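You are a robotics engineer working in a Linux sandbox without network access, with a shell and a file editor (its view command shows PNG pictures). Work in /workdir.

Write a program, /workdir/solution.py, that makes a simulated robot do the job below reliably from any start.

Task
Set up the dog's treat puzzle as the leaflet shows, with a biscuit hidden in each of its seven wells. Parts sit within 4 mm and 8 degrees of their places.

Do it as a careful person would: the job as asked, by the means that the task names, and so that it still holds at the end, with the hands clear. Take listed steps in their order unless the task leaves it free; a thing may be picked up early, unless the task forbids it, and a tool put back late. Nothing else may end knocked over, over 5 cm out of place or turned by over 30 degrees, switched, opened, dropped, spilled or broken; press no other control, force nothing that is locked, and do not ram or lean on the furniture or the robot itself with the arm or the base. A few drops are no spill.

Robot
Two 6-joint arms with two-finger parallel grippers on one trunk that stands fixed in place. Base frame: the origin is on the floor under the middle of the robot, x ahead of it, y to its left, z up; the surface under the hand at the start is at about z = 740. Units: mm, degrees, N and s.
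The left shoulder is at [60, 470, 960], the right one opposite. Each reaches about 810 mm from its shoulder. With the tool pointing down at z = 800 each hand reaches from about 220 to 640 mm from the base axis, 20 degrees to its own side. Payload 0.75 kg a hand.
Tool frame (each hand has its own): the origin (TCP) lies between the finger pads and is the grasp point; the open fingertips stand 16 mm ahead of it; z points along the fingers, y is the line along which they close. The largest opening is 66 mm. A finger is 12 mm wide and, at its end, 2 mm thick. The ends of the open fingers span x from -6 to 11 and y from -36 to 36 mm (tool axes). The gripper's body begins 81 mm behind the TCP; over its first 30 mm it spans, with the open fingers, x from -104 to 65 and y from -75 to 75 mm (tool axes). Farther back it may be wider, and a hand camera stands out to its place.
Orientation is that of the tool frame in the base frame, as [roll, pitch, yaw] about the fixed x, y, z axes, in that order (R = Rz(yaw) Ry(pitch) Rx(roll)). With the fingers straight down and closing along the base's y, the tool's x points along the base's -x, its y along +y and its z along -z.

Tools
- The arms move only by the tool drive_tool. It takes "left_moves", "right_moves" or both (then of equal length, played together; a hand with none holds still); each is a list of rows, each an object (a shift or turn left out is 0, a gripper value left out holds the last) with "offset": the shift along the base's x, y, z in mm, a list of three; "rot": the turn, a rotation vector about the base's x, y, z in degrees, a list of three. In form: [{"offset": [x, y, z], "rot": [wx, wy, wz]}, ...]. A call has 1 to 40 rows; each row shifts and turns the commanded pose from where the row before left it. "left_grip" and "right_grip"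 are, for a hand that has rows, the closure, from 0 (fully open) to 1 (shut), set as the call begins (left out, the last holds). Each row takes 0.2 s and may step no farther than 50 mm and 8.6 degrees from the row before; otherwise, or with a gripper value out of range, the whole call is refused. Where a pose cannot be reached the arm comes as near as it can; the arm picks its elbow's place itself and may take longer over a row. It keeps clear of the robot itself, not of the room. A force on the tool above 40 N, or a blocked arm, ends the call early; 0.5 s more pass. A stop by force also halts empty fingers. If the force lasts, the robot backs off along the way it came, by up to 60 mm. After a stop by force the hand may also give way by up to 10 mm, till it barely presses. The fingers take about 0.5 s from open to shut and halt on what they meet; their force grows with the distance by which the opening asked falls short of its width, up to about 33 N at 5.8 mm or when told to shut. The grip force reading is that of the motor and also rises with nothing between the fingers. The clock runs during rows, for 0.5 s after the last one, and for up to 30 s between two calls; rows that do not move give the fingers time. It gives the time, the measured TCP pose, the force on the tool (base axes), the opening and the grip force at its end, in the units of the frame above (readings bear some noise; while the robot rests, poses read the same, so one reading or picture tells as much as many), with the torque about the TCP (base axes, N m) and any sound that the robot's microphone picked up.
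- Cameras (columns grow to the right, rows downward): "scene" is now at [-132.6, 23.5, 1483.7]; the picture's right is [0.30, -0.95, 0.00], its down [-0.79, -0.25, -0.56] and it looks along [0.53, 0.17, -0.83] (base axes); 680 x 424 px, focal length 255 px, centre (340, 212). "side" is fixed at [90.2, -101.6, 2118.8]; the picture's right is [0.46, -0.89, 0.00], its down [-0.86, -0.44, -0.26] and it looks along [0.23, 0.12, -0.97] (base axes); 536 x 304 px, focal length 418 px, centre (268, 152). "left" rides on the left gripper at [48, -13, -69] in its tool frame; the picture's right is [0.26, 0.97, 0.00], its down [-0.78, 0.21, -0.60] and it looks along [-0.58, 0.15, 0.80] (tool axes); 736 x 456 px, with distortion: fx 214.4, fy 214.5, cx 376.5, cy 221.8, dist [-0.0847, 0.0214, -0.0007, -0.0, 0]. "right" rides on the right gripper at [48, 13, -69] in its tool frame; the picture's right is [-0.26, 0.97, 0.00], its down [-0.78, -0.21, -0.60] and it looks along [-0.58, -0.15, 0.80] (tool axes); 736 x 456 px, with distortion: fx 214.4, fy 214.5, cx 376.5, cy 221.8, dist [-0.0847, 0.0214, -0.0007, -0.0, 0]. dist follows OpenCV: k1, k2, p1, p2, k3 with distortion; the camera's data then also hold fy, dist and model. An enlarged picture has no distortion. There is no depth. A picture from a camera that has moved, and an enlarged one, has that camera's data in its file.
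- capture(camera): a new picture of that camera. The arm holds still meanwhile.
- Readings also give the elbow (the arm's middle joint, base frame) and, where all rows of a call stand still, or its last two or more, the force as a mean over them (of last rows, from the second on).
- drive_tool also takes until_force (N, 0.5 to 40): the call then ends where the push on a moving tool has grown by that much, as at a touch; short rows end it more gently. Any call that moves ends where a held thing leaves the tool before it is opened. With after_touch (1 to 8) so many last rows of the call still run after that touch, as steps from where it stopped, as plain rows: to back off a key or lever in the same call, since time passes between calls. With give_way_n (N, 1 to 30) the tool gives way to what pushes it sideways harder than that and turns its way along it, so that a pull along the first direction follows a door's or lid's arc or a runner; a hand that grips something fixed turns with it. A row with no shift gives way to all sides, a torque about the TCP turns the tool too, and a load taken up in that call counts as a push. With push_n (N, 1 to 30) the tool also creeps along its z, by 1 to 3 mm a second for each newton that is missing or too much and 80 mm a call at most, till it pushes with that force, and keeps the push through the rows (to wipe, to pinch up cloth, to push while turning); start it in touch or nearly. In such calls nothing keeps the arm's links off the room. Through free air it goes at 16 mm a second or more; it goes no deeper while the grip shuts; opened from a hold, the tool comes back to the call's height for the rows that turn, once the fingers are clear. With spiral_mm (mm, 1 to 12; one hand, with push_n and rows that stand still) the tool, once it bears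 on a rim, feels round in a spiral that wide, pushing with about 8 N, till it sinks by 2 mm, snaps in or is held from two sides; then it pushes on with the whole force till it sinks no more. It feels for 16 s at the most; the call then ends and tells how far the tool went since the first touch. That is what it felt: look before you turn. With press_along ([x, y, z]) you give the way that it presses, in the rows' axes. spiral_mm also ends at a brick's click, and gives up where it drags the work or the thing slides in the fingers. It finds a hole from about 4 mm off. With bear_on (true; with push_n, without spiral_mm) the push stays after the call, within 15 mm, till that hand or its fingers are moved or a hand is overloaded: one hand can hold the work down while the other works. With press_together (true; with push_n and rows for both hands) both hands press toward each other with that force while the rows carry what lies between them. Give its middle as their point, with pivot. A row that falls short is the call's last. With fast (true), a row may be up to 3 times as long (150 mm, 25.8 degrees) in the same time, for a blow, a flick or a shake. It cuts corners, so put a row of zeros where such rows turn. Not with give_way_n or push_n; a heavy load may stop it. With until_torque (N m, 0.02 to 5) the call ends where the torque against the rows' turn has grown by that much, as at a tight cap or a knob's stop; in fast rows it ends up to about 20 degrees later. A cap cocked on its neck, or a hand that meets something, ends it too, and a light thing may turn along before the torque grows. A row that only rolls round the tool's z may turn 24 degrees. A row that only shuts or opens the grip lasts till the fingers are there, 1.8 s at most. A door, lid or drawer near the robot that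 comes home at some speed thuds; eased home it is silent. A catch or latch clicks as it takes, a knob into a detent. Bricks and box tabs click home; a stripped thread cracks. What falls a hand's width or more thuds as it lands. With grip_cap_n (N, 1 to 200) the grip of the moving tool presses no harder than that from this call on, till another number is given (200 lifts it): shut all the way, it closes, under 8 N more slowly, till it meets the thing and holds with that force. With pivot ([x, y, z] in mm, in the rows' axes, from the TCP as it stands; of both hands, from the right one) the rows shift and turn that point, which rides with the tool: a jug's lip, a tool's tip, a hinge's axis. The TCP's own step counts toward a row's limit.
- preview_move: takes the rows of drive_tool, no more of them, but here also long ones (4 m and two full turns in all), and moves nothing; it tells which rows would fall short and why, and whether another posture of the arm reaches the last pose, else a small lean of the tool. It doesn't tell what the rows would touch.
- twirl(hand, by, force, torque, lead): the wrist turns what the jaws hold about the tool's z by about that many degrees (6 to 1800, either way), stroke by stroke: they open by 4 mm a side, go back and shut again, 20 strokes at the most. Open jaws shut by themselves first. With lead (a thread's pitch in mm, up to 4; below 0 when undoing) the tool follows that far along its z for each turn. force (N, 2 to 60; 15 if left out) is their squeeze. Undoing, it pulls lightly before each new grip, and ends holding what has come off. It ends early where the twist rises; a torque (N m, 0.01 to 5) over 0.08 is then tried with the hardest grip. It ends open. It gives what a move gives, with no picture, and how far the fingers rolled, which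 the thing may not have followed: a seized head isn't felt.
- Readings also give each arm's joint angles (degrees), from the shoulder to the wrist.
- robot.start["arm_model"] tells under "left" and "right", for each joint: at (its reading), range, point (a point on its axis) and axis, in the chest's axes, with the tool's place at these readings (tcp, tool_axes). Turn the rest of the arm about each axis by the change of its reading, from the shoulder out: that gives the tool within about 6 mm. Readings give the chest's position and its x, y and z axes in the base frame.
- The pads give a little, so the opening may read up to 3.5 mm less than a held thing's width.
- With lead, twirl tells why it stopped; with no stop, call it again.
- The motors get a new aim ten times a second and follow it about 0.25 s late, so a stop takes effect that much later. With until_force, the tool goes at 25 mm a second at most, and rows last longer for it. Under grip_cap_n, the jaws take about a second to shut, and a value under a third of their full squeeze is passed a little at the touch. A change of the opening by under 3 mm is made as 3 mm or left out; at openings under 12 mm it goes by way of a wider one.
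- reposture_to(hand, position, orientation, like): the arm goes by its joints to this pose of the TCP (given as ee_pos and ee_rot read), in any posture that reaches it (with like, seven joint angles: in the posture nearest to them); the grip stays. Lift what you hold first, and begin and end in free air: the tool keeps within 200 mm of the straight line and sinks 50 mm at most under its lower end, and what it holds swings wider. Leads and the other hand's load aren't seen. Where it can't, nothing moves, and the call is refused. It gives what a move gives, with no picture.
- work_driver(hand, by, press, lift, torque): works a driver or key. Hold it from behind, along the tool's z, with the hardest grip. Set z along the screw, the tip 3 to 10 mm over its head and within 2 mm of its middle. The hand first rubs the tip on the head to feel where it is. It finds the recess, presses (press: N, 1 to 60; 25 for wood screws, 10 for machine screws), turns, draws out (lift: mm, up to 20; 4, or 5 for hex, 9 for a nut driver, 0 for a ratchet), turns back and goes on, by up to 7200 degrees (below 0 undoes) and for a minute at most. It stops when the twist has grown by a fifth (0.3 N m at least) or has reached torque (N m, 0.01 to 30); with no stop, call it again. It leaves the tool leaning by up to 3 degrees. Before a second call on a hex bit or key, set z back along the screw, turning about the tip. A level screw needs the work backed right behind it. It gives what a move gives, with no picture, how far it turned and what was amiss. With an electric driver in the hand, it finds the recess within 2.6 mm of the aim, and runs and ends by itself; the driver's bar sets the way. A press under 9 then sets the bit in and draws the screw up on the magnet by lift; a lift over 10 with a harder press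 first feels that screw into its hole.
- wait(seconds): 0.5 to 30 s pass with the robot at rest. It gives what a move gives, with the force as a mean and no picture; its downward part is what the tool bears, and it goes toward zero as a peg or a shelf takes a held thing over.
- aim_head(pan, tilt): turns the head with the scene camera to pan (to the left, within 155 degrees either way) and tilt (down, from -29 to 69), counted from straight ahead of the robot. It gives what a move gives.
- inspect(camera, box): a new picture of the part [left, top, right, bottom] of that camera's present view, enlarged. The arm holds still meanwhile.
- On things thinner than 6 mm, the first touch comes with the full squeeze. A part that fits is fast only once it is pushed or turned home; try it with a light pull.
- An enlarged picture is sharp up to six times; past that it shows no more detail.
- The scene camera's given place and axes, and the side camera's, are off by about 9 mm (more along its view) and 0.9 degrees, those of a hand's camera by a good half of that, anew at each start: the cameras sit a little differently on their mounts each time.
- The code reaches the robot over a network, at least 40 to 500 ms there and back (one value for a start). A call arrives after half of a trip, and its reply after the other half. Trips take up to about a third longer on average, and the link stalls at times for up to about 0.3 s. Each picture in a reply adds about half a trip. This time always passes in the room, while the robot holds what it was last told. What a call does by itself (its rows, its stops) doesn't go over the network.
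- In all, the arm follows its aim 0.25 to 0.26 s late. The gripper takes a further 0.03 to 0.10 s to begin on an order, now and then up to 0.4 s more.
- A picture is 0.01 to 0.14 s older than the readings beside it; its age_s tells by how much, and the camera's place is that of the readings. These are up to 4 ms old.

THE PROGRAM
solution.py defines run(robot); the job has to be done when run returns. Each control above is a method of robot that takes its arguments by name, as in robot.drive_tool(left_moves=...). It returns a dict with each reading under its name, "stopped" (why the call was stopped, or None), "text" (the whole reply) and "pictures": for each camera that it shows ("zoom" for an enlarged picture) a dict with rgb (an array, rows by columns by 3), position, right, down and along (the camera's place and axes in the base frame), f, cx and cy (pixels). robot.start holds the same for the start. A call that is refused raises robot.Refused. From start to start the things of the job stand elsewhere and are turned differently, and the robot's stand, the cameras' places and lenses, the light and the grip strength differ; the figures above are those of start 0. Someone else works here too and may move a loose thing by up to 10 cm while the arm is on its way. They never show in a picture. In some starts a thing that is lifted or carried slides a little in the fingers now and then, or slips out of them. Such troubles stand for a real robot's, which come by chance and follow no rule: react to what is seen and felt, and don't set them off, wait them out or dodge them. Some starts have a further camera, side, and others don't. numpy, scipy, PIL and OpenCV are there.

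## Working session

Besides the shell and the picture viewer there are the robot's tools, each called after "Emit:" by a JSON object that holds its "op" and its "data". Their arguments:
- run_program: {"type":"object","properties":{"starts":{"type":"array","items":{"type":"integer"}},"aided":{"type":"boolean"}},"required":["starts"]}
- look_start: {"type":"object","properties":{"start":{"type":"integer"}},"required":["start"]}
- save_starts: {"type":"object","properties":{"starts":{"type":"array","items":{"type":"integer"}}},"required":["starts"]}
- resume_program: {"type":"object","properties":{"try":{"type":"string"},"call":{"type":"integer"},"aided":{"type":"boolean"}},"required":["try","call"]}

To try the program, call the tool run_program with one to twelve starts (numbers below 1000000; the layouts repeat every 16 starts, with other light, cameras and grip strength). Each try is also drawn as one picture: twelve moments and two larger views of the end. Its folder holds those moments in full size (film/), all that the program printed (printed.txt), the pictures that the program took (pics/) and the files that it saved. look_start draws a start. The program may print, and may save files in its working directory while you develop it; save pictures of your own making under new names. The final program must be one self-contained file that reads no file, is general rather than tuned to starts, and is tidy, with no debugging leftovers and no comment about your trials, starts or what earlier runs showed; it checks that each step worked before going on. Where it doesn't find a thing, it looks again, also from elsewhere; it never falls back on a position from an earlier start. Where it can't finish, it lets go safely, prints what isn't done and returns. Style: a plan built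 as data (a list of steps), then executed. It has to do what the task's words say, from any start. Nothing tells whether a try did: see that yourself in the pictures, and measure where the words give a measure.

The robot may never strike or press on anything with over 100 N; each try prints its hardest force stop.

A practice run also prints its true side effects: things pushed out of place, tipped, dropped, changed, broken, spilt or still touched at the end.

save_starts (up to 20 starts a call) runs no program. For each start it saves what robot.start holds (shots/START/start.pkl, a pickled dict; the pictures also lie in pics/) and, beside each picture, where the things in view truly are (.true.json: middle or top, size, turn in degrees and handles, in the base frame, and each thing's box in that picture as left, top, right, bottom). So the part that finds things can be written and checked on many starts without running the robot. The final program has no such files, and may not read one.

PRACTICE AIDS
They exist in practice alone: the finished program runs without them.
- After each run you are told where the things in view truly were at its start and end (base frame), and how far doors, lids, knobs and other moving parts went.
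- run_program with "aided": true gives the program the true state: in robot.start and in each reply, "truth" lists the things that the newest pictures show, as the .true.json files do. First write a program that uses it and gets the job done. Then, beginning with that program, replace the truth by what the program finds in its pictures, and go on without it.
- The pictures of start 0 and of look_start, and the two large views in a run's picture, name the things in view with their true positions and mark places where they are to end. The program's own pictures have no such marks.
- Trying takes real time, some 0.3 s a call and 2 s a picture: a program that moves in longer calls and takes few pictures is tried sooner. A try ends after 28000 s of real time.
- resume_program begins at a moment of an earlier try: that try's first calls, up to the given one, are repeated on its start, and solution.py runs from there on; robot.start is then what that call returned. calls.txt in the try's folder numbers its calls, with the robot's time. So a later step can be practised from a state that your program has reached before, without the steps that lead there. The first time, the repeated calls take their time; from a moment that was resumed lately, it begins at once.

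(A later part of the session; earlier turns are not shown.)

```bash
cd /workdir && cat src/60_planner*
```

```text
# ---------------------------------------------------------------- choosing grips and ways

AZIMUTHS = np.arange(0, 360, 10)
JOINT_LOW, JOINT_HIGH = np.array([-150, -60, 32, -100, 15, -130]), np.array([150, 70, 150, 100, 115, 130])


@dataclass(frozen=True)
class Grip:
    """One way to hold a shape, from any azimuth in its axes or only from those listed."""

    tilt: float
    height: float       # of the fingers' ends
    width: float
    force: float
    azimuths: tuple = ()
    beyond: float = 0.0     # how far the ends reach past the shape's axis
    penalty: float = 0.0

    @property
    def wide(self):
        return min(self.width + 17, FULL_GAP)

    @property
    def loose(self):
        return min(self.width + 7, FULL_GAP)

    def tool(self, azimuth):
        ends = rot_z(azimuth) @ [self.beyond, 0, self.height]
        return pose(ends, tool_axes(azimuth, self.tilt)) @ pose(-Fingers.END)

    @property
    def costs(self):
        return np.where(np.isin(AZIMUTHS, self.azimuths or AZIMUTHS), self.penalty, np.inf)


TILTS = (-20, -10, 0, 5, 10, 15, 20, 25, 30, 35, 40, 45, 50)


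def from_above(height, width, force, azimuths=(), reach=0.0, penalty=0.0, most=50):
    return [Grip(tilt, height + 0.06 * abs(tilt), width, force, azimuths, reach * tilt, penalty + (tilt / 25) ** 2)
            for tilt in TILTS if tilt <= most]


def from_all_round(height, width, force, azimuths=()):
    return [Grip(tilt, height - 3 * np.cos(tilt * DEG), width, force, azimuths, 3 * np.sin(tilt * DEG)) for tilt in range(-175, 180, 10)]


GRIPS = {BISCUIT: from_above(7.5, 26, 6), CUP: from_above(26, 40, 8), COVER: from_above(13, 20, 20),
         BONE: from_above(18, 12, 20, (90, 270), 0.16, most=25) + from_above(17, 48, 20, (0, 180), penalty=2)}
RIGHTING_GRIPS = {BISCUIT: from_all_round(7.5, 26, 6), CUP: from_all_round(23, 40, 8),
                  COVER: from_all_round(2.3, 56, 15, (0, 180)) + from_all_round(2.3, 53, 15, (90, 270)),
                  BONE: from_all_round(7, 56, 15, (0, 180)) + from_all_round(7, 53, 15, (90, 270))}


@lru_cache
def hand_points(gap):
    """Points all over the fingers, the camera and the front of the gripper's body, in the tool's axes."""
    points = []
    for solid in Fingers(gap).solids:
        ends = solid[np.array(list(itertools.combinations(range(len(solid)), 2)))]
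        inner = np.vstack([solid, *np.linspace(ends[:, 0], ends[:, 1], 9)])
        points.append(distinct(inner, 5 if solid[:, 2].max() > 0 else 14, 60))
    body = np.mgrid[-108:70:9j, -80:80:8j, -77:-78:1j].reshape(3, -1).T
    side = np.mgrid[70:71:1j, -80:80:8j, -100:-160:3j].reshape(3, -1).T
    camera = np.mgrid[40:66:2j, -30:30:4j, -60:-61:1j].reshape(3, -1).T
    return np.vstack([*points, body, side, camera])


def strain(side, tools):
    """How awkward these poses are for the arm; infinite beyond its reach."""
    q = joints(side, tools)
    cost = 0.5 * (q[..., 5] / 80) ** 2 + 0.5 * (q[..., 3] / 50) ** 2
    cost += 1.5 * (np.clip(56 - q[..., 2], 0, None) / 16) ** 3 + (np.clip(35 - q[..., 4], 0, None) / 15) ** 2
    cost += (np.clip(q[..., 1] - 63, 0, None) / 4) ** 2
    return np.where(((q > JOINT_LOW) & (q < JOINT_HIGH)).all(-1), cost, np.inf)


@dataclass
class Leg:
    """A part's way in one hand."""

    cost: float
    side: str = None
    grip: Grip = None
    azimuth: float = 0.0    # of the grip, in the part's axes
    target: np.ndarray = None
    final: bool = False


class Planner:
    """A map of how high everything but one part stands, and the choices that follow from it."""

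    MARGINS = ((1, 0, 8.0), (4, 2, 0.4), (10, 5, 0.12))     # sideways, upward, cost of each mm within them

    def __init__(self, scene, without=None):
        self.scene, self.places = scene, grid(*AREA, 2)
        local = apply(inv(scene.rig.board), at_height(self.places, TABLE))
        z = TABLE + np.maximum(MAT_HEIGHT * scene.mats, Board.height(local[..., 0], local[..., 1]))
        self.bare = (np.abs(local[..., :2]) > Board.HALF).any(2) & (self.places[..., 0] > scene.front)
        for part in scene.without(without):
            for points in (apply(part.pose, solid) for solid in part.shape.solids):
                under = footprint(points, 2)
                z[under], self.bare[under] = np.maximum(z[under], points[:, 2].max()), False
        if len(scene.leaflet):
            foot, slope, under = scene.leaflet[0], scene.leaflet[2] - scene.leaflet[0], footprint(scene.leaflet, 2)
            z[under] = TABLE + slope[2] * np.clip((self.places[under] - foot[:2]) @ slope[:2] / norm(slope[:2]) ** 2, 0, 1)
            self.bare[under] = False
        self.maps = [cv2.dilate(np.float32(z), cv2.getStructuringElement(cv2.MORPH_ELLIPSE, (aside | 1,) * 2)) + up
                     for aside, up, _ in self.MARGINS]

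    def depths(self, tools, points):
        """For each margin and each pose: how far the points sink into things."""
        points = apply(tools, points)
        at = cells(points, 2)
        return np.array([(heights[at] - points[..., 2]).max(1) for heights in self.maps])

    def costs(self, side, tools, gap):
        cost = strain(side, tools)
        near = np.isfinite(cost)
        if near.any():
            cost[near] += np.array(self.MARGINS)[:, 2] @ np.clip(self.depths(tools[near], hand_points(gap)), 0, 15)
        for failed in self.scene.failures:
            cost += 4 * np.exp(-np.square(difference(tools, failed) / (60, 60, 200, 35, 35, 35)).sum(1))
        return cost

    def table(self, side, shape, T, taking):
        """The cost of each grip and azimuth for taking or leaving a part at this pose."""
        return np.array([self.costs(side, T @ grip.tool(AZIMUTHS), grip.wide if taking else grip.loose) for grip in GRIPS[shape]])

    def spots(self, part, near=None):
        """Flat free places near that point, or else within both arms' reach, with the cost of being cramped there."""
        edge = grown(self.scene.mats, 3) & ~grown(self.scene.mats, -3)
        room = 2 * cv2.distanceTransform(np.uint8(self.bare & ~edge), cv2.DIST_L2, 5) - part.shape.radius
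        cramped = (np.clip(22 - room, 0, None) / 10) ** 2
        far = np.max([np.linalg.norm(self.places - shoulder[:2], axis=2) for shoulder in SHOULDERS.values()], 0)
        remote = (np.clip(far - 570, 0, None) if near is None else np.linalg.norm(self.places - near[:2], axis=2)) / 40
        ranked = self.places[room > 2][np.argsort((cramped + remote)[room > 2])[:20000]]
        return [(cramped[cells(place, 2)], pose(at_height(place, self.scene.floor(part.shape, place))))
                for place in distinct(ranked, 24, 12)]

    def route(self, part, target):
        """The first leg of the part's best way to the target: straight there, or to where it can be taken anew."""
        if lean_of(part.pose) > 33 and not self.scene.in_well(part):
            return self.righting(part)
        shape, count = part.shape, len(AZIMUTHS)
        own = np.array([grip.costs for grip in GRIPS[shape]])
        every = np.arange(count)
        alike = every[::shape.period * count // 360 or 1]

        def turns(table, steps):
            return np.array([np.roll(table, -k, 1) for k in steps])

        def leg(side, costs, steps, place, final):
            k, row, column = np.unravel_index(costs.argmin(), costs.shape)
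            return Leg(costs.min(), side, GRIPS[shape][row], AZIMUTHS[column], spun(place, AZIMUTHS[steps[k]]), final)

        take = {side: own + self.table(side, shape, part.pose, True) for side in SHOULDERS}
        leave = {side: turns(self.table(side, shape, target, False), alike) for side in SHOULDERS}
        legs = [leg(side, take[side] + leave[side], alike, target, True) for side in SHOULDERS]
        nearer = part.centre + 60 * unit(min((shoulder - part.centre for shoulder in SHOULDERS.values()), key=norm))
        for near, good_enough in ((None, 2.5), (nearer, 14)):
            for cramped, spot in self.spots(part, near) if min(leg.cost for leg in legs) > good_enough else ():
                there = {side: turns(self.table(side, shape, spot, True), every) for side in SHOULDERS}
                onward = np.min([(there[side] + own + leave[side].min(0)).min((1, 2)) for side in SHOULDERS], 0)
                extra = cramped + 2 + np.minimum(onward, 20)
                legs += [leg(side, take[side] + there[side] + extra[:, None, None], every, spot, False) for side in SHOULDERS]
        return min(legs, key=lambda leg: leg.cost)

    def righting(self, part):
        """A leg that leaves a tumbled part nearly upright, or else turned partway, or else only easier to get at."""
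        shape, lean, legs = part.shape, lean_of(part.pose), []
        leans = {left: (4 * left / shape.tipping) ** 2 for left in range(0, int(0.65 * shape.tipping), 5)}
        leans.update({rest: 12 for rest in shape.rests if shape.tipping < rest < lean - 30})
        leans[lean] = 24
        for side, shoulder in SHOULDERS.items():
            outward = unit((part.centre - shoulder) * (1, 1, 0))
            spots = self.spots(part, shoulder + 400 * outward)[:2]
            for grip in RIGHTING_GRIPS[shape]:
                tools = part.pose @ grip.tool(AZIMUTHS)
                take = grip.costs + self.costs(side, tools, grip.wide) + (tools[:, 2, 1] / 0.12) ** 2
                azimuth = AZIMUTHS[take.argmin()]
                for left, sign, (cramped, spot) in itertools.product(leans, (-1, 1), spots):
                    if take.min() < 60 and abs(wrap(grip.tilt - sign * left)) <= 55:
                        targets = laid(shape, spot[:3, 3], rot_z(AZIMUTHS) @ rot_y(sign * left) @ rot_z(-azimuth))
                        costs = take.min() + self.costs(side, targets @ grip.tool(azimuth), grip.loose) + cramped + leans[left]
                        costs += 3 * (left > shape.tipping) * targets[:, :3, 2] @ outward
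                        legs.append(Leg(costs.min(), side, grip, azimuth, targets[costs.argmin()], False))
        return min(legs, key=lambda leg: leg.cost, default=Leg(np.inf))

    def way(self, side, start, goal, points, least):
        """Up, across and down: stretches of poses that keep the points clear of everything, and so high on a long way."""
        ends = joints(side, np.array([start, goal]))
        share = np.linspace(0, 1, int(np.abs(ends[1] - ends[0]).max()) + 3)
        level = forward(side, ends[0] + share[:, None] * (ends[1] - ends[0]))
        level[:, 2, 3] = start[2, 3] + share * (goal[2, 3] - start[2, 3])
        inward = unit((SHOULDERS[side] - level[:, :3, 3]) * (1, 1, 0)) * np.sin(np.pi * share)[:, None]
        least = TABLE + least * (norm((goal - start)[:2, 3]) > 60) - (points @ level[:, 2, :3].T).min()
        ways = []
        for bend in (0, 60, 120):
            across = pose(bend * inward) @ level
            height = max((across[:, 2, 3] + self.depths(across, points)[-1]).max() + 10, least)
            across[:, 2, 3] = np.maximum(across[:, 2, 3], height)
            ways.append((height + 0.5 * bend, across))
        across = min(ways, key=lambda way: way[0])[1]
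        return line(start, across[0]), across, line(across[-1], goal)
```

```bash
cd /workdir && cat src/70_job*
```

```text
# ---------------------------------------------------------------- the job


@dataclass
class Step:
    action: str     # the name of the Job's method that does it
    kind: str
    place: tuple    # on the board

    def __str__(self):
        return f"{self.action} {self.kind} to {self.place}"

    @property
    def seat(self):
        return pose((*self.place, Board.WELL_FLOOR if self.kind == "biscuit" else Board.DECK))

    def met_by(self, part):
        if part.kind != self.kind or part.seat is None:
            return False
        if part.shape is COVER:
            return self.action == "put" or part.seat[0, 3] < self.place[0] + 1.2
        return norm(part.seat[:2, 3] - self.place) < 10


def leaflet_plan():
    """Biscuits into all wells, the covers along the track, the bone behind them, the cups over the far wells."""
    steps = [Step("put", "biscuit", well) for well in sorted(Board.TRACK_WELLS + Board.RING_WELLS)]
    for colour, x in (("blue", -81.0), ("red", -27.8), ("yellow", 25.2)):
        steps += [Step("put", colour, Board.ENTRY), Step("slide", colour, (x, Board.TRACK_Y))]
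    steps.append(Step("put", "bone", Board.ENTRY))
    return steps + [Step("put", colour, well) for colour, well in zip(("green", "orange", "orange", "green"), Board.RING_WELLS)]


# For each shape: the height of its seat's rim, and what share of its play a mm or a degree takes in the board's axes.
SOCKETS = {BISCUIT: (Board.DECK, (0.5, 0.5, 0.2, 0.15, 0.15, 0.03)),
           CUP: (Board.RING, (0.6, 0.6, 0.2, 0.17, 0.17, 0.03)),
           COVER: (Board.WALL, (0.5, 0.9, 0.2, 0.25, 0.25, 0.5)),
           BONE: (Board.WALL, (0.55, 0.9, 0.2, 0.25, 0.25, 0.5))}


def in_track(x):
    return pose(np.stack(np.broadcast_arrays(x, Board.TRACK_Y, Board.DECK), -1))


@dataclass
class Load:
    """A part in a hand."""

    arm: Arm
    part: Part
    grip: Grip
    held: np.ndarray    # the part's pose in the tool's axes
    origin: tuple       # the tool's pose when it took the part, and how high the part's bottom was

    @property
    def gripped(self):
        return -5.5 < self.arm.gap - self.grip.width < 6

    @property
    def carried(self):
        self.part.pose = self.arm.tool @ self.held
        return self.part


class Job:
    PARKS = {side: pose((260, 520 * sign, 1020), tool_axes(0, 0)) for side, sign in (("left", 1), ("right", -1))}

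    def __init__(self, robot, plan):
        self.robot, self.plan, self.rig = robot, plan, Rig(robot.start)
        self.scene = Scene(self.rig)
        self.arms = {side: Arm(robot, self.rig, side) for side in SHOULDERS}
        self.out = None     # the arm that is not parked
        self.uncalibrated = list(self.arms.values())
        self.load = None

    @property
    def undone(self):
        return [step for step in self.plan if not any(step.met_by(part) for part in self.scene.parts)]

    # -- looking from the head

    def wide_view(self, pan=0, tilt=50):
        self.park()
        self.robot.aim_head(pan=pan, tilt=tilt)
        return self.scene.view("scene", self.robot.capture(camera="scene")["pictures"]["scene"])

    def zoom(self, wide, low, high):
        """An enlarged view of that part of the table, within the head's wide view."""
        corners = wide.pixels(inv(self.rig.camera(wide)), slab(low[0], high[0], low[1], high[1], TABLE + 20))
        half = np.minimum((np.ptp(corners, axis=0) / wide.size).max(), 1) * wide.size / 2
        middle = np.clip((corners.min(0) + corners.max(0)) / 2, half, wide.size - half)
        reply = self.robot.inspect(camera="scene", box=np.r_[middle - half, middle + half].astype(int).tolist())
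        return self.scene.view("scene", reply["pictures"]["zoom"])

    def find_board(self):
        """Gives an enlarged view of it."""
        known = [self.rig.x[Rig.BOARD].copy()] if "scene" in self.scene.casts else []
        for direction in ((0, 50), (25, 55), (-25, 55), (0, 38)):
            wide = self.wide_view(*direction)
            for place in known + list(self.scene.spot_board(wide)):
                view = self.zoom(wide, place[:2] - 190, place[:2] + 190)
                self.rig.suppose_board(*place)
                if self.scene.sight_board(view) is not None:
                    return view
        raise GivingUp("the board was not found")

    def survey(self, columns=3, rows=1, pan=0, tumbled=None):
        """Finds the loose parts anew, tile by tile."""
        wide = self.wide_view(pan)
        self.scene.sight_table(wide)
        xs, ys = np.linspace(self.scene.front, self.scene.front + 520, rows + 1), np.linspace(-690, 690, columns + 1)
        found = []
        for low, high in zip(itertools.product(xs[:-1], ys[:-1]), itertools.product(xs[1:], ys[1:])):
            found += self.scene.find(self.zoom(wide, low, high), np.subtract(low, 30), np.add(high, 30), tumbled)
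        self.scene.parts = self.scene.placed
        self.scene.add(found)

    def review(self):
        """Looks whether what shows of the puzzle still sits in its place; what does not is loose again."""
        view = self.find_board()
        for part in [part for part in self.scene.placed if part.shape is not BISCUIT]:
            seen = self.scene.track(view, part.kind, part.pose, spread((0.5, 0.5, 2), (2, 2, 0.5)), self.scene.without(part))
            if seen.score < 0.25 or norm(seen.centre - part.centre) > 4:
                part.seat = None

    # -- looking from a hand

    def look(self, arm):
        if self.load is not None:
            self.load.part.pose = arm.tool @ self.load.held
        view = self.scene.view(arm.side, self.robot.capture(camera=arm.side)["pictures"][arm.side], arm.gap)
        view.given = arm.read @ self.rig.mounts[arm.side]
        return view

    def board_in(self, view):
        board = self.scene.sight_board(view)
        if board is None:
            raise Setback("the board is not where it was")
        return board

    def calibrate(self, arm):
        """Learns the errors of an arm's readings from views of the board."""
        to_board = self.rig.board[:2, 3] - SHOULDERS[arm.side][:2]
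        radial, sightings = np.arctan2(to_board[1], to_board[0]) / DEG, 0
        for turn, tilt, reach in ((0, 0, 550), (50, 0, 565), (-50, 0, 565), (0, 28, 640)):
            place = SHOULDERS[arm.side][:2] + unit(to_board) * min(reach, norm(to_board) - 30)
            self.travel(arm, pose((*place, TABLE + 125), tool_axes(radial + turn, tilt)), FULL_GAP)
            view = self.look(arm)
            self.scene.sight_fingers(view, arm.gap)
            sightings += self.scene.sight_board(view) is not None
        if sightings < 2:
            raise Setback("the board is not where it was")

    def refind(self, view, part):
        """Looks for the part where it was and then farther round; its neighbours are noted anew too."""
        centre = part.centre[:2]
        for reach in (60, 150):
            if self.scene.update(self.scene.find(view, centre - reach, centre + reach, part.kind), part):
                return
        self.scene.parts.remove(part)
        raise Setback(f"a {part.kind} part is not where it was")

    def confirm(self, view, part):
        """Takes a last look at a part between the open fingers. Tells whether it lies as it was thought to."""
        cov = spread((1, 1, 3 if part.shape.period else 0.01), (4, 4, 1.5))
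        seen, *crosswise = (self.scene.track(view, part.kind, spun(part.pose, turn), cov, self.scene.without(part))
                            for turn in ((0, 90) if part.shape is COVER else (0,)))
        if seen.score < 0.38 or any(other.score > seen.score for other in crosswise):
            return False
        part.pose = self.scene.grounded(view, seen)
        return True

    def sight_load(self, view, doubt):
        """Notes how the part sits in the hand; it may have slid there."""
        load, seen = self.load, None
        if not load.gripped:
            raise Setback("the part has left the hand")
        for lean, shift in ((1.5, doubt), (7, 3), (14, 7)):
            if seen is None or seen.score < 0.76:
                cov = spread((lean, lean, lean + doubt if load.part.shape.period else 0.01), shift, pose(inv(load.held)[:3, 3]))
                other = self.scene.track(view, load.part.kind, load.part.pose, cov)
                seen = other if seen is None or other.score > seen.score + 0.12 else seen
        if seen.score > 0.35:
            load.held, load.part.pose = inv(load.arm.tool) @ seen.pose, seen.pose
        return seen.score > 0.35

    def sight_seat(self, view, board, part, seat):
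        """Notes whether the part lies flat in this seat, and where it is seen if it does not."""
        others, turn, along = self.scene.without(part), 2 if part.shape.period else 0.01, 3 if part.shape is COVER else 1.5
        flat = self.scene.track(view, part.kind, board @ seat, spread((0.3, 0.3, turn), (along, 1, 2.5)), others)
        free = self.scene.track(view, part.kind, board @ seat, spread((6, 6, turn), (along + 2, 3, 3)), others)
        best = flat if flat.score > free.score - 0.12 else free
        lying, found = inv(board) @ flat.pose, inv(board) @ best.pose
        under_lips = part.shape is COVER and found[0, 3] < Board.LIP_END + 24
        seated = (best.score > (0.55 if part.shape is BISCUIT else 0.4)
                  and (np.abs(found - seat)[:3, 3] < (2.5 * along, 4, 4.8)).all()
                  and part.shape.half_width * np.sin(lean_of(found) * DEG) < (4.5 if under_lips else 2.3))
        part.seat = pose((*lying[:2, 3], seat[2, 3]), rot_z(yaw_of(lying))) if seated else None
        if seated or best.score > 0.4:
            part.pose = board @ part.seat if seated else best.pose

    def sight_if_seated(self, view, part):
        """A part that was taken for loose may sit in a seat of its kind already."""
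        x, y = apply(inv(self.rig.board), part.centre)[:2]
        seats = [step.seat for step in self.undone if step.kind == part.kind]
        for seat in [in_track(np.clip(x, -82, 82))] if part.shape is COVER else seats:
            if norm(seat[:2, 3] - (x, y)) < 9:
                self.sight_seat(view, self.board_in(view), part, seat)
        return part.seat is not None

    # -- moving

    def note_failure(self):
        """The next attempt will shun the hand's present pose."""
        if self.out is not None:
            self.scene.failures.append(self.out.tool)

    def park(self):
        if self.out is not None:
            self.travel(self.out, self.PARKS[self.out.side])
        self.out = None

    def travel(self, arm, goal, gap=None):
        if self.out is not arm:
            self.park()
        self.out, points = arm, hand_points(round(max(arm.gap, gap or 0)))
        if self.load is None:
            arm.follow(*Planner(self.scene).way(arm.side, arm.tool, goal, points, 70), step=40, gap=gap)
        else:
            part = self.load.carried
            points = np.vstack([points, apply(self.load.held, distinct(part.shape.points, 6, 99))])
            arm.follow(*Planner(self.scene, part).way(arm.side, arm.tool, goal, points, 0), step=28)

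    # -- taking a part and leaving it

    @staticmethod
    def above(part, tool, height):
        """The tool's pose raised till the fingers' ends are so high over the part."""
        return raised(tool, part.peak[2] + height - apply(tool, Fingers.END)[2])

    def tap(self, arm, part):
        """Tips a biscuit that is cocked in its well flat, with a touch on its highest edge."""
        place = part.centre + 0.8 * (part.peak - part.centre)
        tool = pose((*place[:2], TABLE + Board.DECK + 1), arm.tool[:3, :3]) @ pose(-Fingers.END)
        self.travel(arm, raised(tool, 22), 4)
        arm.settle(raised(tool, 15), 1.5)
        arm.move(tool, step=3, free=False)
        arm.lift(35)
        self.note_failure()

    def take(self, part, leg, target):
        """Grips the part. Gives the leg that it is held for, or None if that has to be planned anew."""
        arm = self.arms[leg.side]
        self.travel(arm, self.above(part, part.pose @ leg.grip.tool(leg.azimuth), max(55 - part.shape.height, 21)), leg.grip.wide)
        view = self.look(arm)
        if self.sight_if_seated(view, part):
            return None
        self.refind(view, part)
        if self.sight_if_seated(view, part):
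            return None
        if self.scene.in_well(part):
            return self.tap(arm, part)
        leg = Planner(self.scene, part).route(part, target)
        if leg.side != arm.side or not np.isfinite(leg.cost):
            return None
        grip, hold = leg.grip, leg.grip.tool(leg.azimuth)
        self.travel(arm, self.above(part, part.pose @ hold, 9), grip.wide)
        if not self.confirm(self.look(arm), part):
            return self.note_failure()
        arm.settle(self.above(part, part.pose @ hold, 6), 3)
        arm.move(part.pose @ hold)
        arm.settle(part.pose @ hold, 1.8, tries=3)
        arm.set_gap(0, grip_cap_n=grip.force)
        self.load = Load(arm, part, grip, inv(hold), (arm.tool, part.bottom))
        if not self.load.gripped:
            self.load = None
            arm.set_gap(grip.wide)
            return self.note_failure()
        return leg

    def let_go(self):
        load, part = self.load, self.load.carried
        self.load = None
        load.arm.set_gap(load.grip.loose)
        load.arm.follow(line(load.arm.tool, self.above(part, load.arm.tool, 25)), step=12)

    def set_down(self, tool, floor):
        """Leaves the load with the tool about at this pose, as low as the part's bottom asks."""
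        load, arm = self.load, self.load.arm

        def over(height):
            return raised(tool, floor + height - Part(load.part.kind, tool @ load.held).bottom)

        self.travel(arm, over(18))
        self.sight_load(self.look(arm), 2.0)
        arm.move(over(5))
        arm.move(over(-0.5), free=False)
        self.let_go()

    def fit(self, seat):
        """Lowers the load into its seat, again if it lands on the rim. Tells whether it went in."""
        load, arm, shape, board = self.load, self.load.arm, self.load.part.shape, self.rig.board
        (rim, shares), dipped = SOCKETS[shape], False

        def at(height):
            return raised(board @ seat, height - seat[2, 3]) @ inv(load.held)

        self.travel(arm, arm.swung(at(rim), Board.LIP + 12 - rim))
        for attempt in range(10):
            view = self.look(arm)
            board = self.board_in(view)
            if not self.sight_load(view, 1.0 if attempt else 2.5):
                return False
            now = inv(board) @ load.part.pose
            depth = max(seat[2, 3], TABLE + Board.DECK - apply(at(0), hand_points(round(arm.gap)))[:, 2].min())
            highest_edge = now[2, 3] + shape.half_width * np.sin(lean_of(now) * DEG)
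            if highest_edge < max(rim - 2, depth + 2.5) and norm((now - seat)[:2, 3] * shares[:2]) < 2.2:
                return True
            if depth > rim + 1 or not np.isfinite(strain(arm.side, at(rim))):
                return False
            # The last stretch is made by the shoulder alone, which is the surest joint; a miss along its swing counts little.
            entering = at(rim - 1.5)
            along_swing = np.eye(6)
            along_swing[:, 2] += np.eye(6)[2] - difference(arm.swung(entering, 1) @ load.held, entering @ load.held)
            care = np.diag(shares) @ np.kron(np.eye(2), board[:3, :3].T) @ along_swing
            hover = arm.swung(entering, 9.5 if shape.period else 7)
            if dipped and (now[2, 3] > rim - 1.5 or lean_of(now) > 4):
                arm.move(arm.swung(arm.tool, rim + 5 - now[2, 3]), load.held, care)
                dipped = False
            if not dipped:
                far = arm.miss(hover, load.held, care) > 3.5
                arm.settle(hover, 1.0, load.held, care)
                if far:
                    continue
            arm.move(arm.swung(entering, depth - 0.5 - (rim - 1.5)), load.held, care, step=4, free=False)
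            dipped = True
        return False

    # -- the steps

    def put(self, step):
        """Brings a part of the step's kind one leg nearer to its seat."""
        for search in ((3, 1, 0), (5, 2, 0), (4, 2, 15), (4, 2, -15), None):
            parts = [part for part in self.scene.loose if part.kind == step.kind]
            if parts:
                break
            if search is None:
                raise GivingUp(f"a {step.kind} part was not found")
            self.survey(*search, tumbled=step.kind)
        target = self.rig.board @ raised(step.seat, 11 if step.kind == "biscuit" else 0)
        leg, part = min(((Planner(self.scene, part).route(part, target), part) for part in parts),
                        key=lambda pair: pair[0].cost - 1000 * self.scene.on_board(pair[1].centre))
        if not np.isfinite(leg.cost):
            raise Setback(f"a {step.kind} part is out of reach")
        leg = self.take(part, leg, target)
        if leg is None:
            return
        arm, seat = self.load.arm, spun(step.seat, yaw_of(inv(target) @ leg.target))
        if not leg.final:
            self.set_down(leg.target @ inv(self.load.held), Part(part.kind, leg.target).bottom)
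        elif self.fit(seat):
            self.let_go()
            view = self.look(arm)
            self.sight_seat(view, self.board_in(view), part, seat)
        else:
            self.note_failure()
            self.set_down(*self.load.origin)

    def slide(self, step):
        """Pushes the cover's knob along the track with the inside of one finger, looking between the strokes."""
        part = next(part for part in self.scene.placed if part.kind == step.kind)
        gap, planner, choices = 30, Planner(self.scene, part), []
        stops = np.linspace(part.seat[0, 3], step.place[0], 9)
        for side, tilt, azimuth in itertools.product(SHOULDERS, TILTS, range(50, 131, 10)):
            hold = Grip(tilt, 15 + 0.06 * abs(tilt), 20, 0).tool(azimuth)
            costs = np.maximum.accumulate(planner.costs(side, self.rig.board @ in_track(stops) @ hold, gap))
            costs += (tilt / 25) ** 2 + ((azimuth - 90) / 35) ** 2 + np.r_[np.inf, np.linspace(9, 3, 7), 0]
            choices.append((costs.min() + 0.3 * (self.arms[side] is not self.out), side, hold, azimuth, stops[costs.argmin()]))
        cost, side, hold, azimuth, stop = min(choices, key=lambda choice: choice[0])
        if not np.isfinite(cost):
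            raise GivingUp("the track is out of reach")
        arm, touching = self.arms[side], pose((10 - gap / 2) * rot_z(azimuth - 90)[:, 0]) @ hold
        self.travel(arm, self.rig.board @ raised(in_track(stops[0]), 24) @ hold, gap)
        board = self.board_in(self.look(arm))
        arm.settle(board @ raised(in_track(stops[0]), 17) @ hold, 2.2)
        arm.move(board @ in_track(stops[0]) @ hold)
        x, extra = stops[0], 0.0
        while x > stop + 1 and extra < 6:
            goal = max(x - (20 if x > Board.LIP_END + 12 else 60), stop + 3 * (x > stop + 15))
            arm.move(board @ in_track(goal - extra) @ touching, free=False)
            view = self.look(arm)
            board = self.board_in(view)
            pushed = (inv(board) @ arm.tool @ inv(touching))[0, 3]
            self.sight_seat(view, board, part, spun(in_track(min(pushed, x)), yaw_of(part.seat)))
            if part.seat is None:
                break
            x, extra = part.seat[0, 3], extra + 1.5 * (part.seat[0, 3] > x - 1)
        arm.move(board @ in_track(x) @ hold)
        arm.lift(35)

    # -- the whole

    def prepare(self):
        for side, arm in self.arms.items():
            self.scene.sight_fingers(self.scene.view(side, self.robot.start["pictures"][side]), arm.gap)
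            arm.reposture(self.PARKS[side])

    def clear_hands(self):
        """Puts back what is held and takes the hand away."""
        arm = self.out
        if self.load is not None and self.load.gripped:
            self.set_down(*self.load.origin)
        self.load = None
        if arm is not None:
            arm.lift(max(TABLE + 110 - arm.tool[2, 3], 5))
            self.park()
            arm.reposture(self.PARKS[arm.side])

    def take_stock(self):
        self.clear_hands()
        self.find_board()
        self.survey()
        while self.uncalibrated:
            self.calibrate(self.uncalibrated[0])
            self.uncalibrated.pop(0)

    def work(self, attempts_per_step=10):
        """Does the first step that is not done, again and again. After a setback everything is looked at anew."""
        attempts, in_doubt, reviewed = Counter(), True, False
        while self.undone or not reviewed or self.out is not None:
            task = str(self.undone[0]) if self.undone else "finish"
            attempts[task] += 1
            if attempts[task] == 1:
                self.scene.failures.clear()
            if attempts[task] > attempts_per_step:
                raise GivingUp(f"no way was found to {task}")
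            try:
                if in_doubt:
                    self.take_stock()
                    in_doubt = False
                if self.undone:
                    getattr(self, self.undone[0].action)(self.undone[0])
                elif not reviewed:
                    self.review()
                    reviewed = True
                else:
                    self.park()
            except (Setback, self.robot.Refused) as setback:
                print(f"Setback: {setback}")
                self.note_failure()
                in_doubt = True


def run(robot):
    job = Job(robot, leaflet_plan())
    try:
        job.prepare()
        job.work()
    except (GivingUp, Setback, robot.Refused) as trouble:
        print(f"Stopped: {trouble}. Not done:", "; ".join(map(str, job.undone)))
        with suppress(Setback, robot.Refused):
            job.clear_hands()
```

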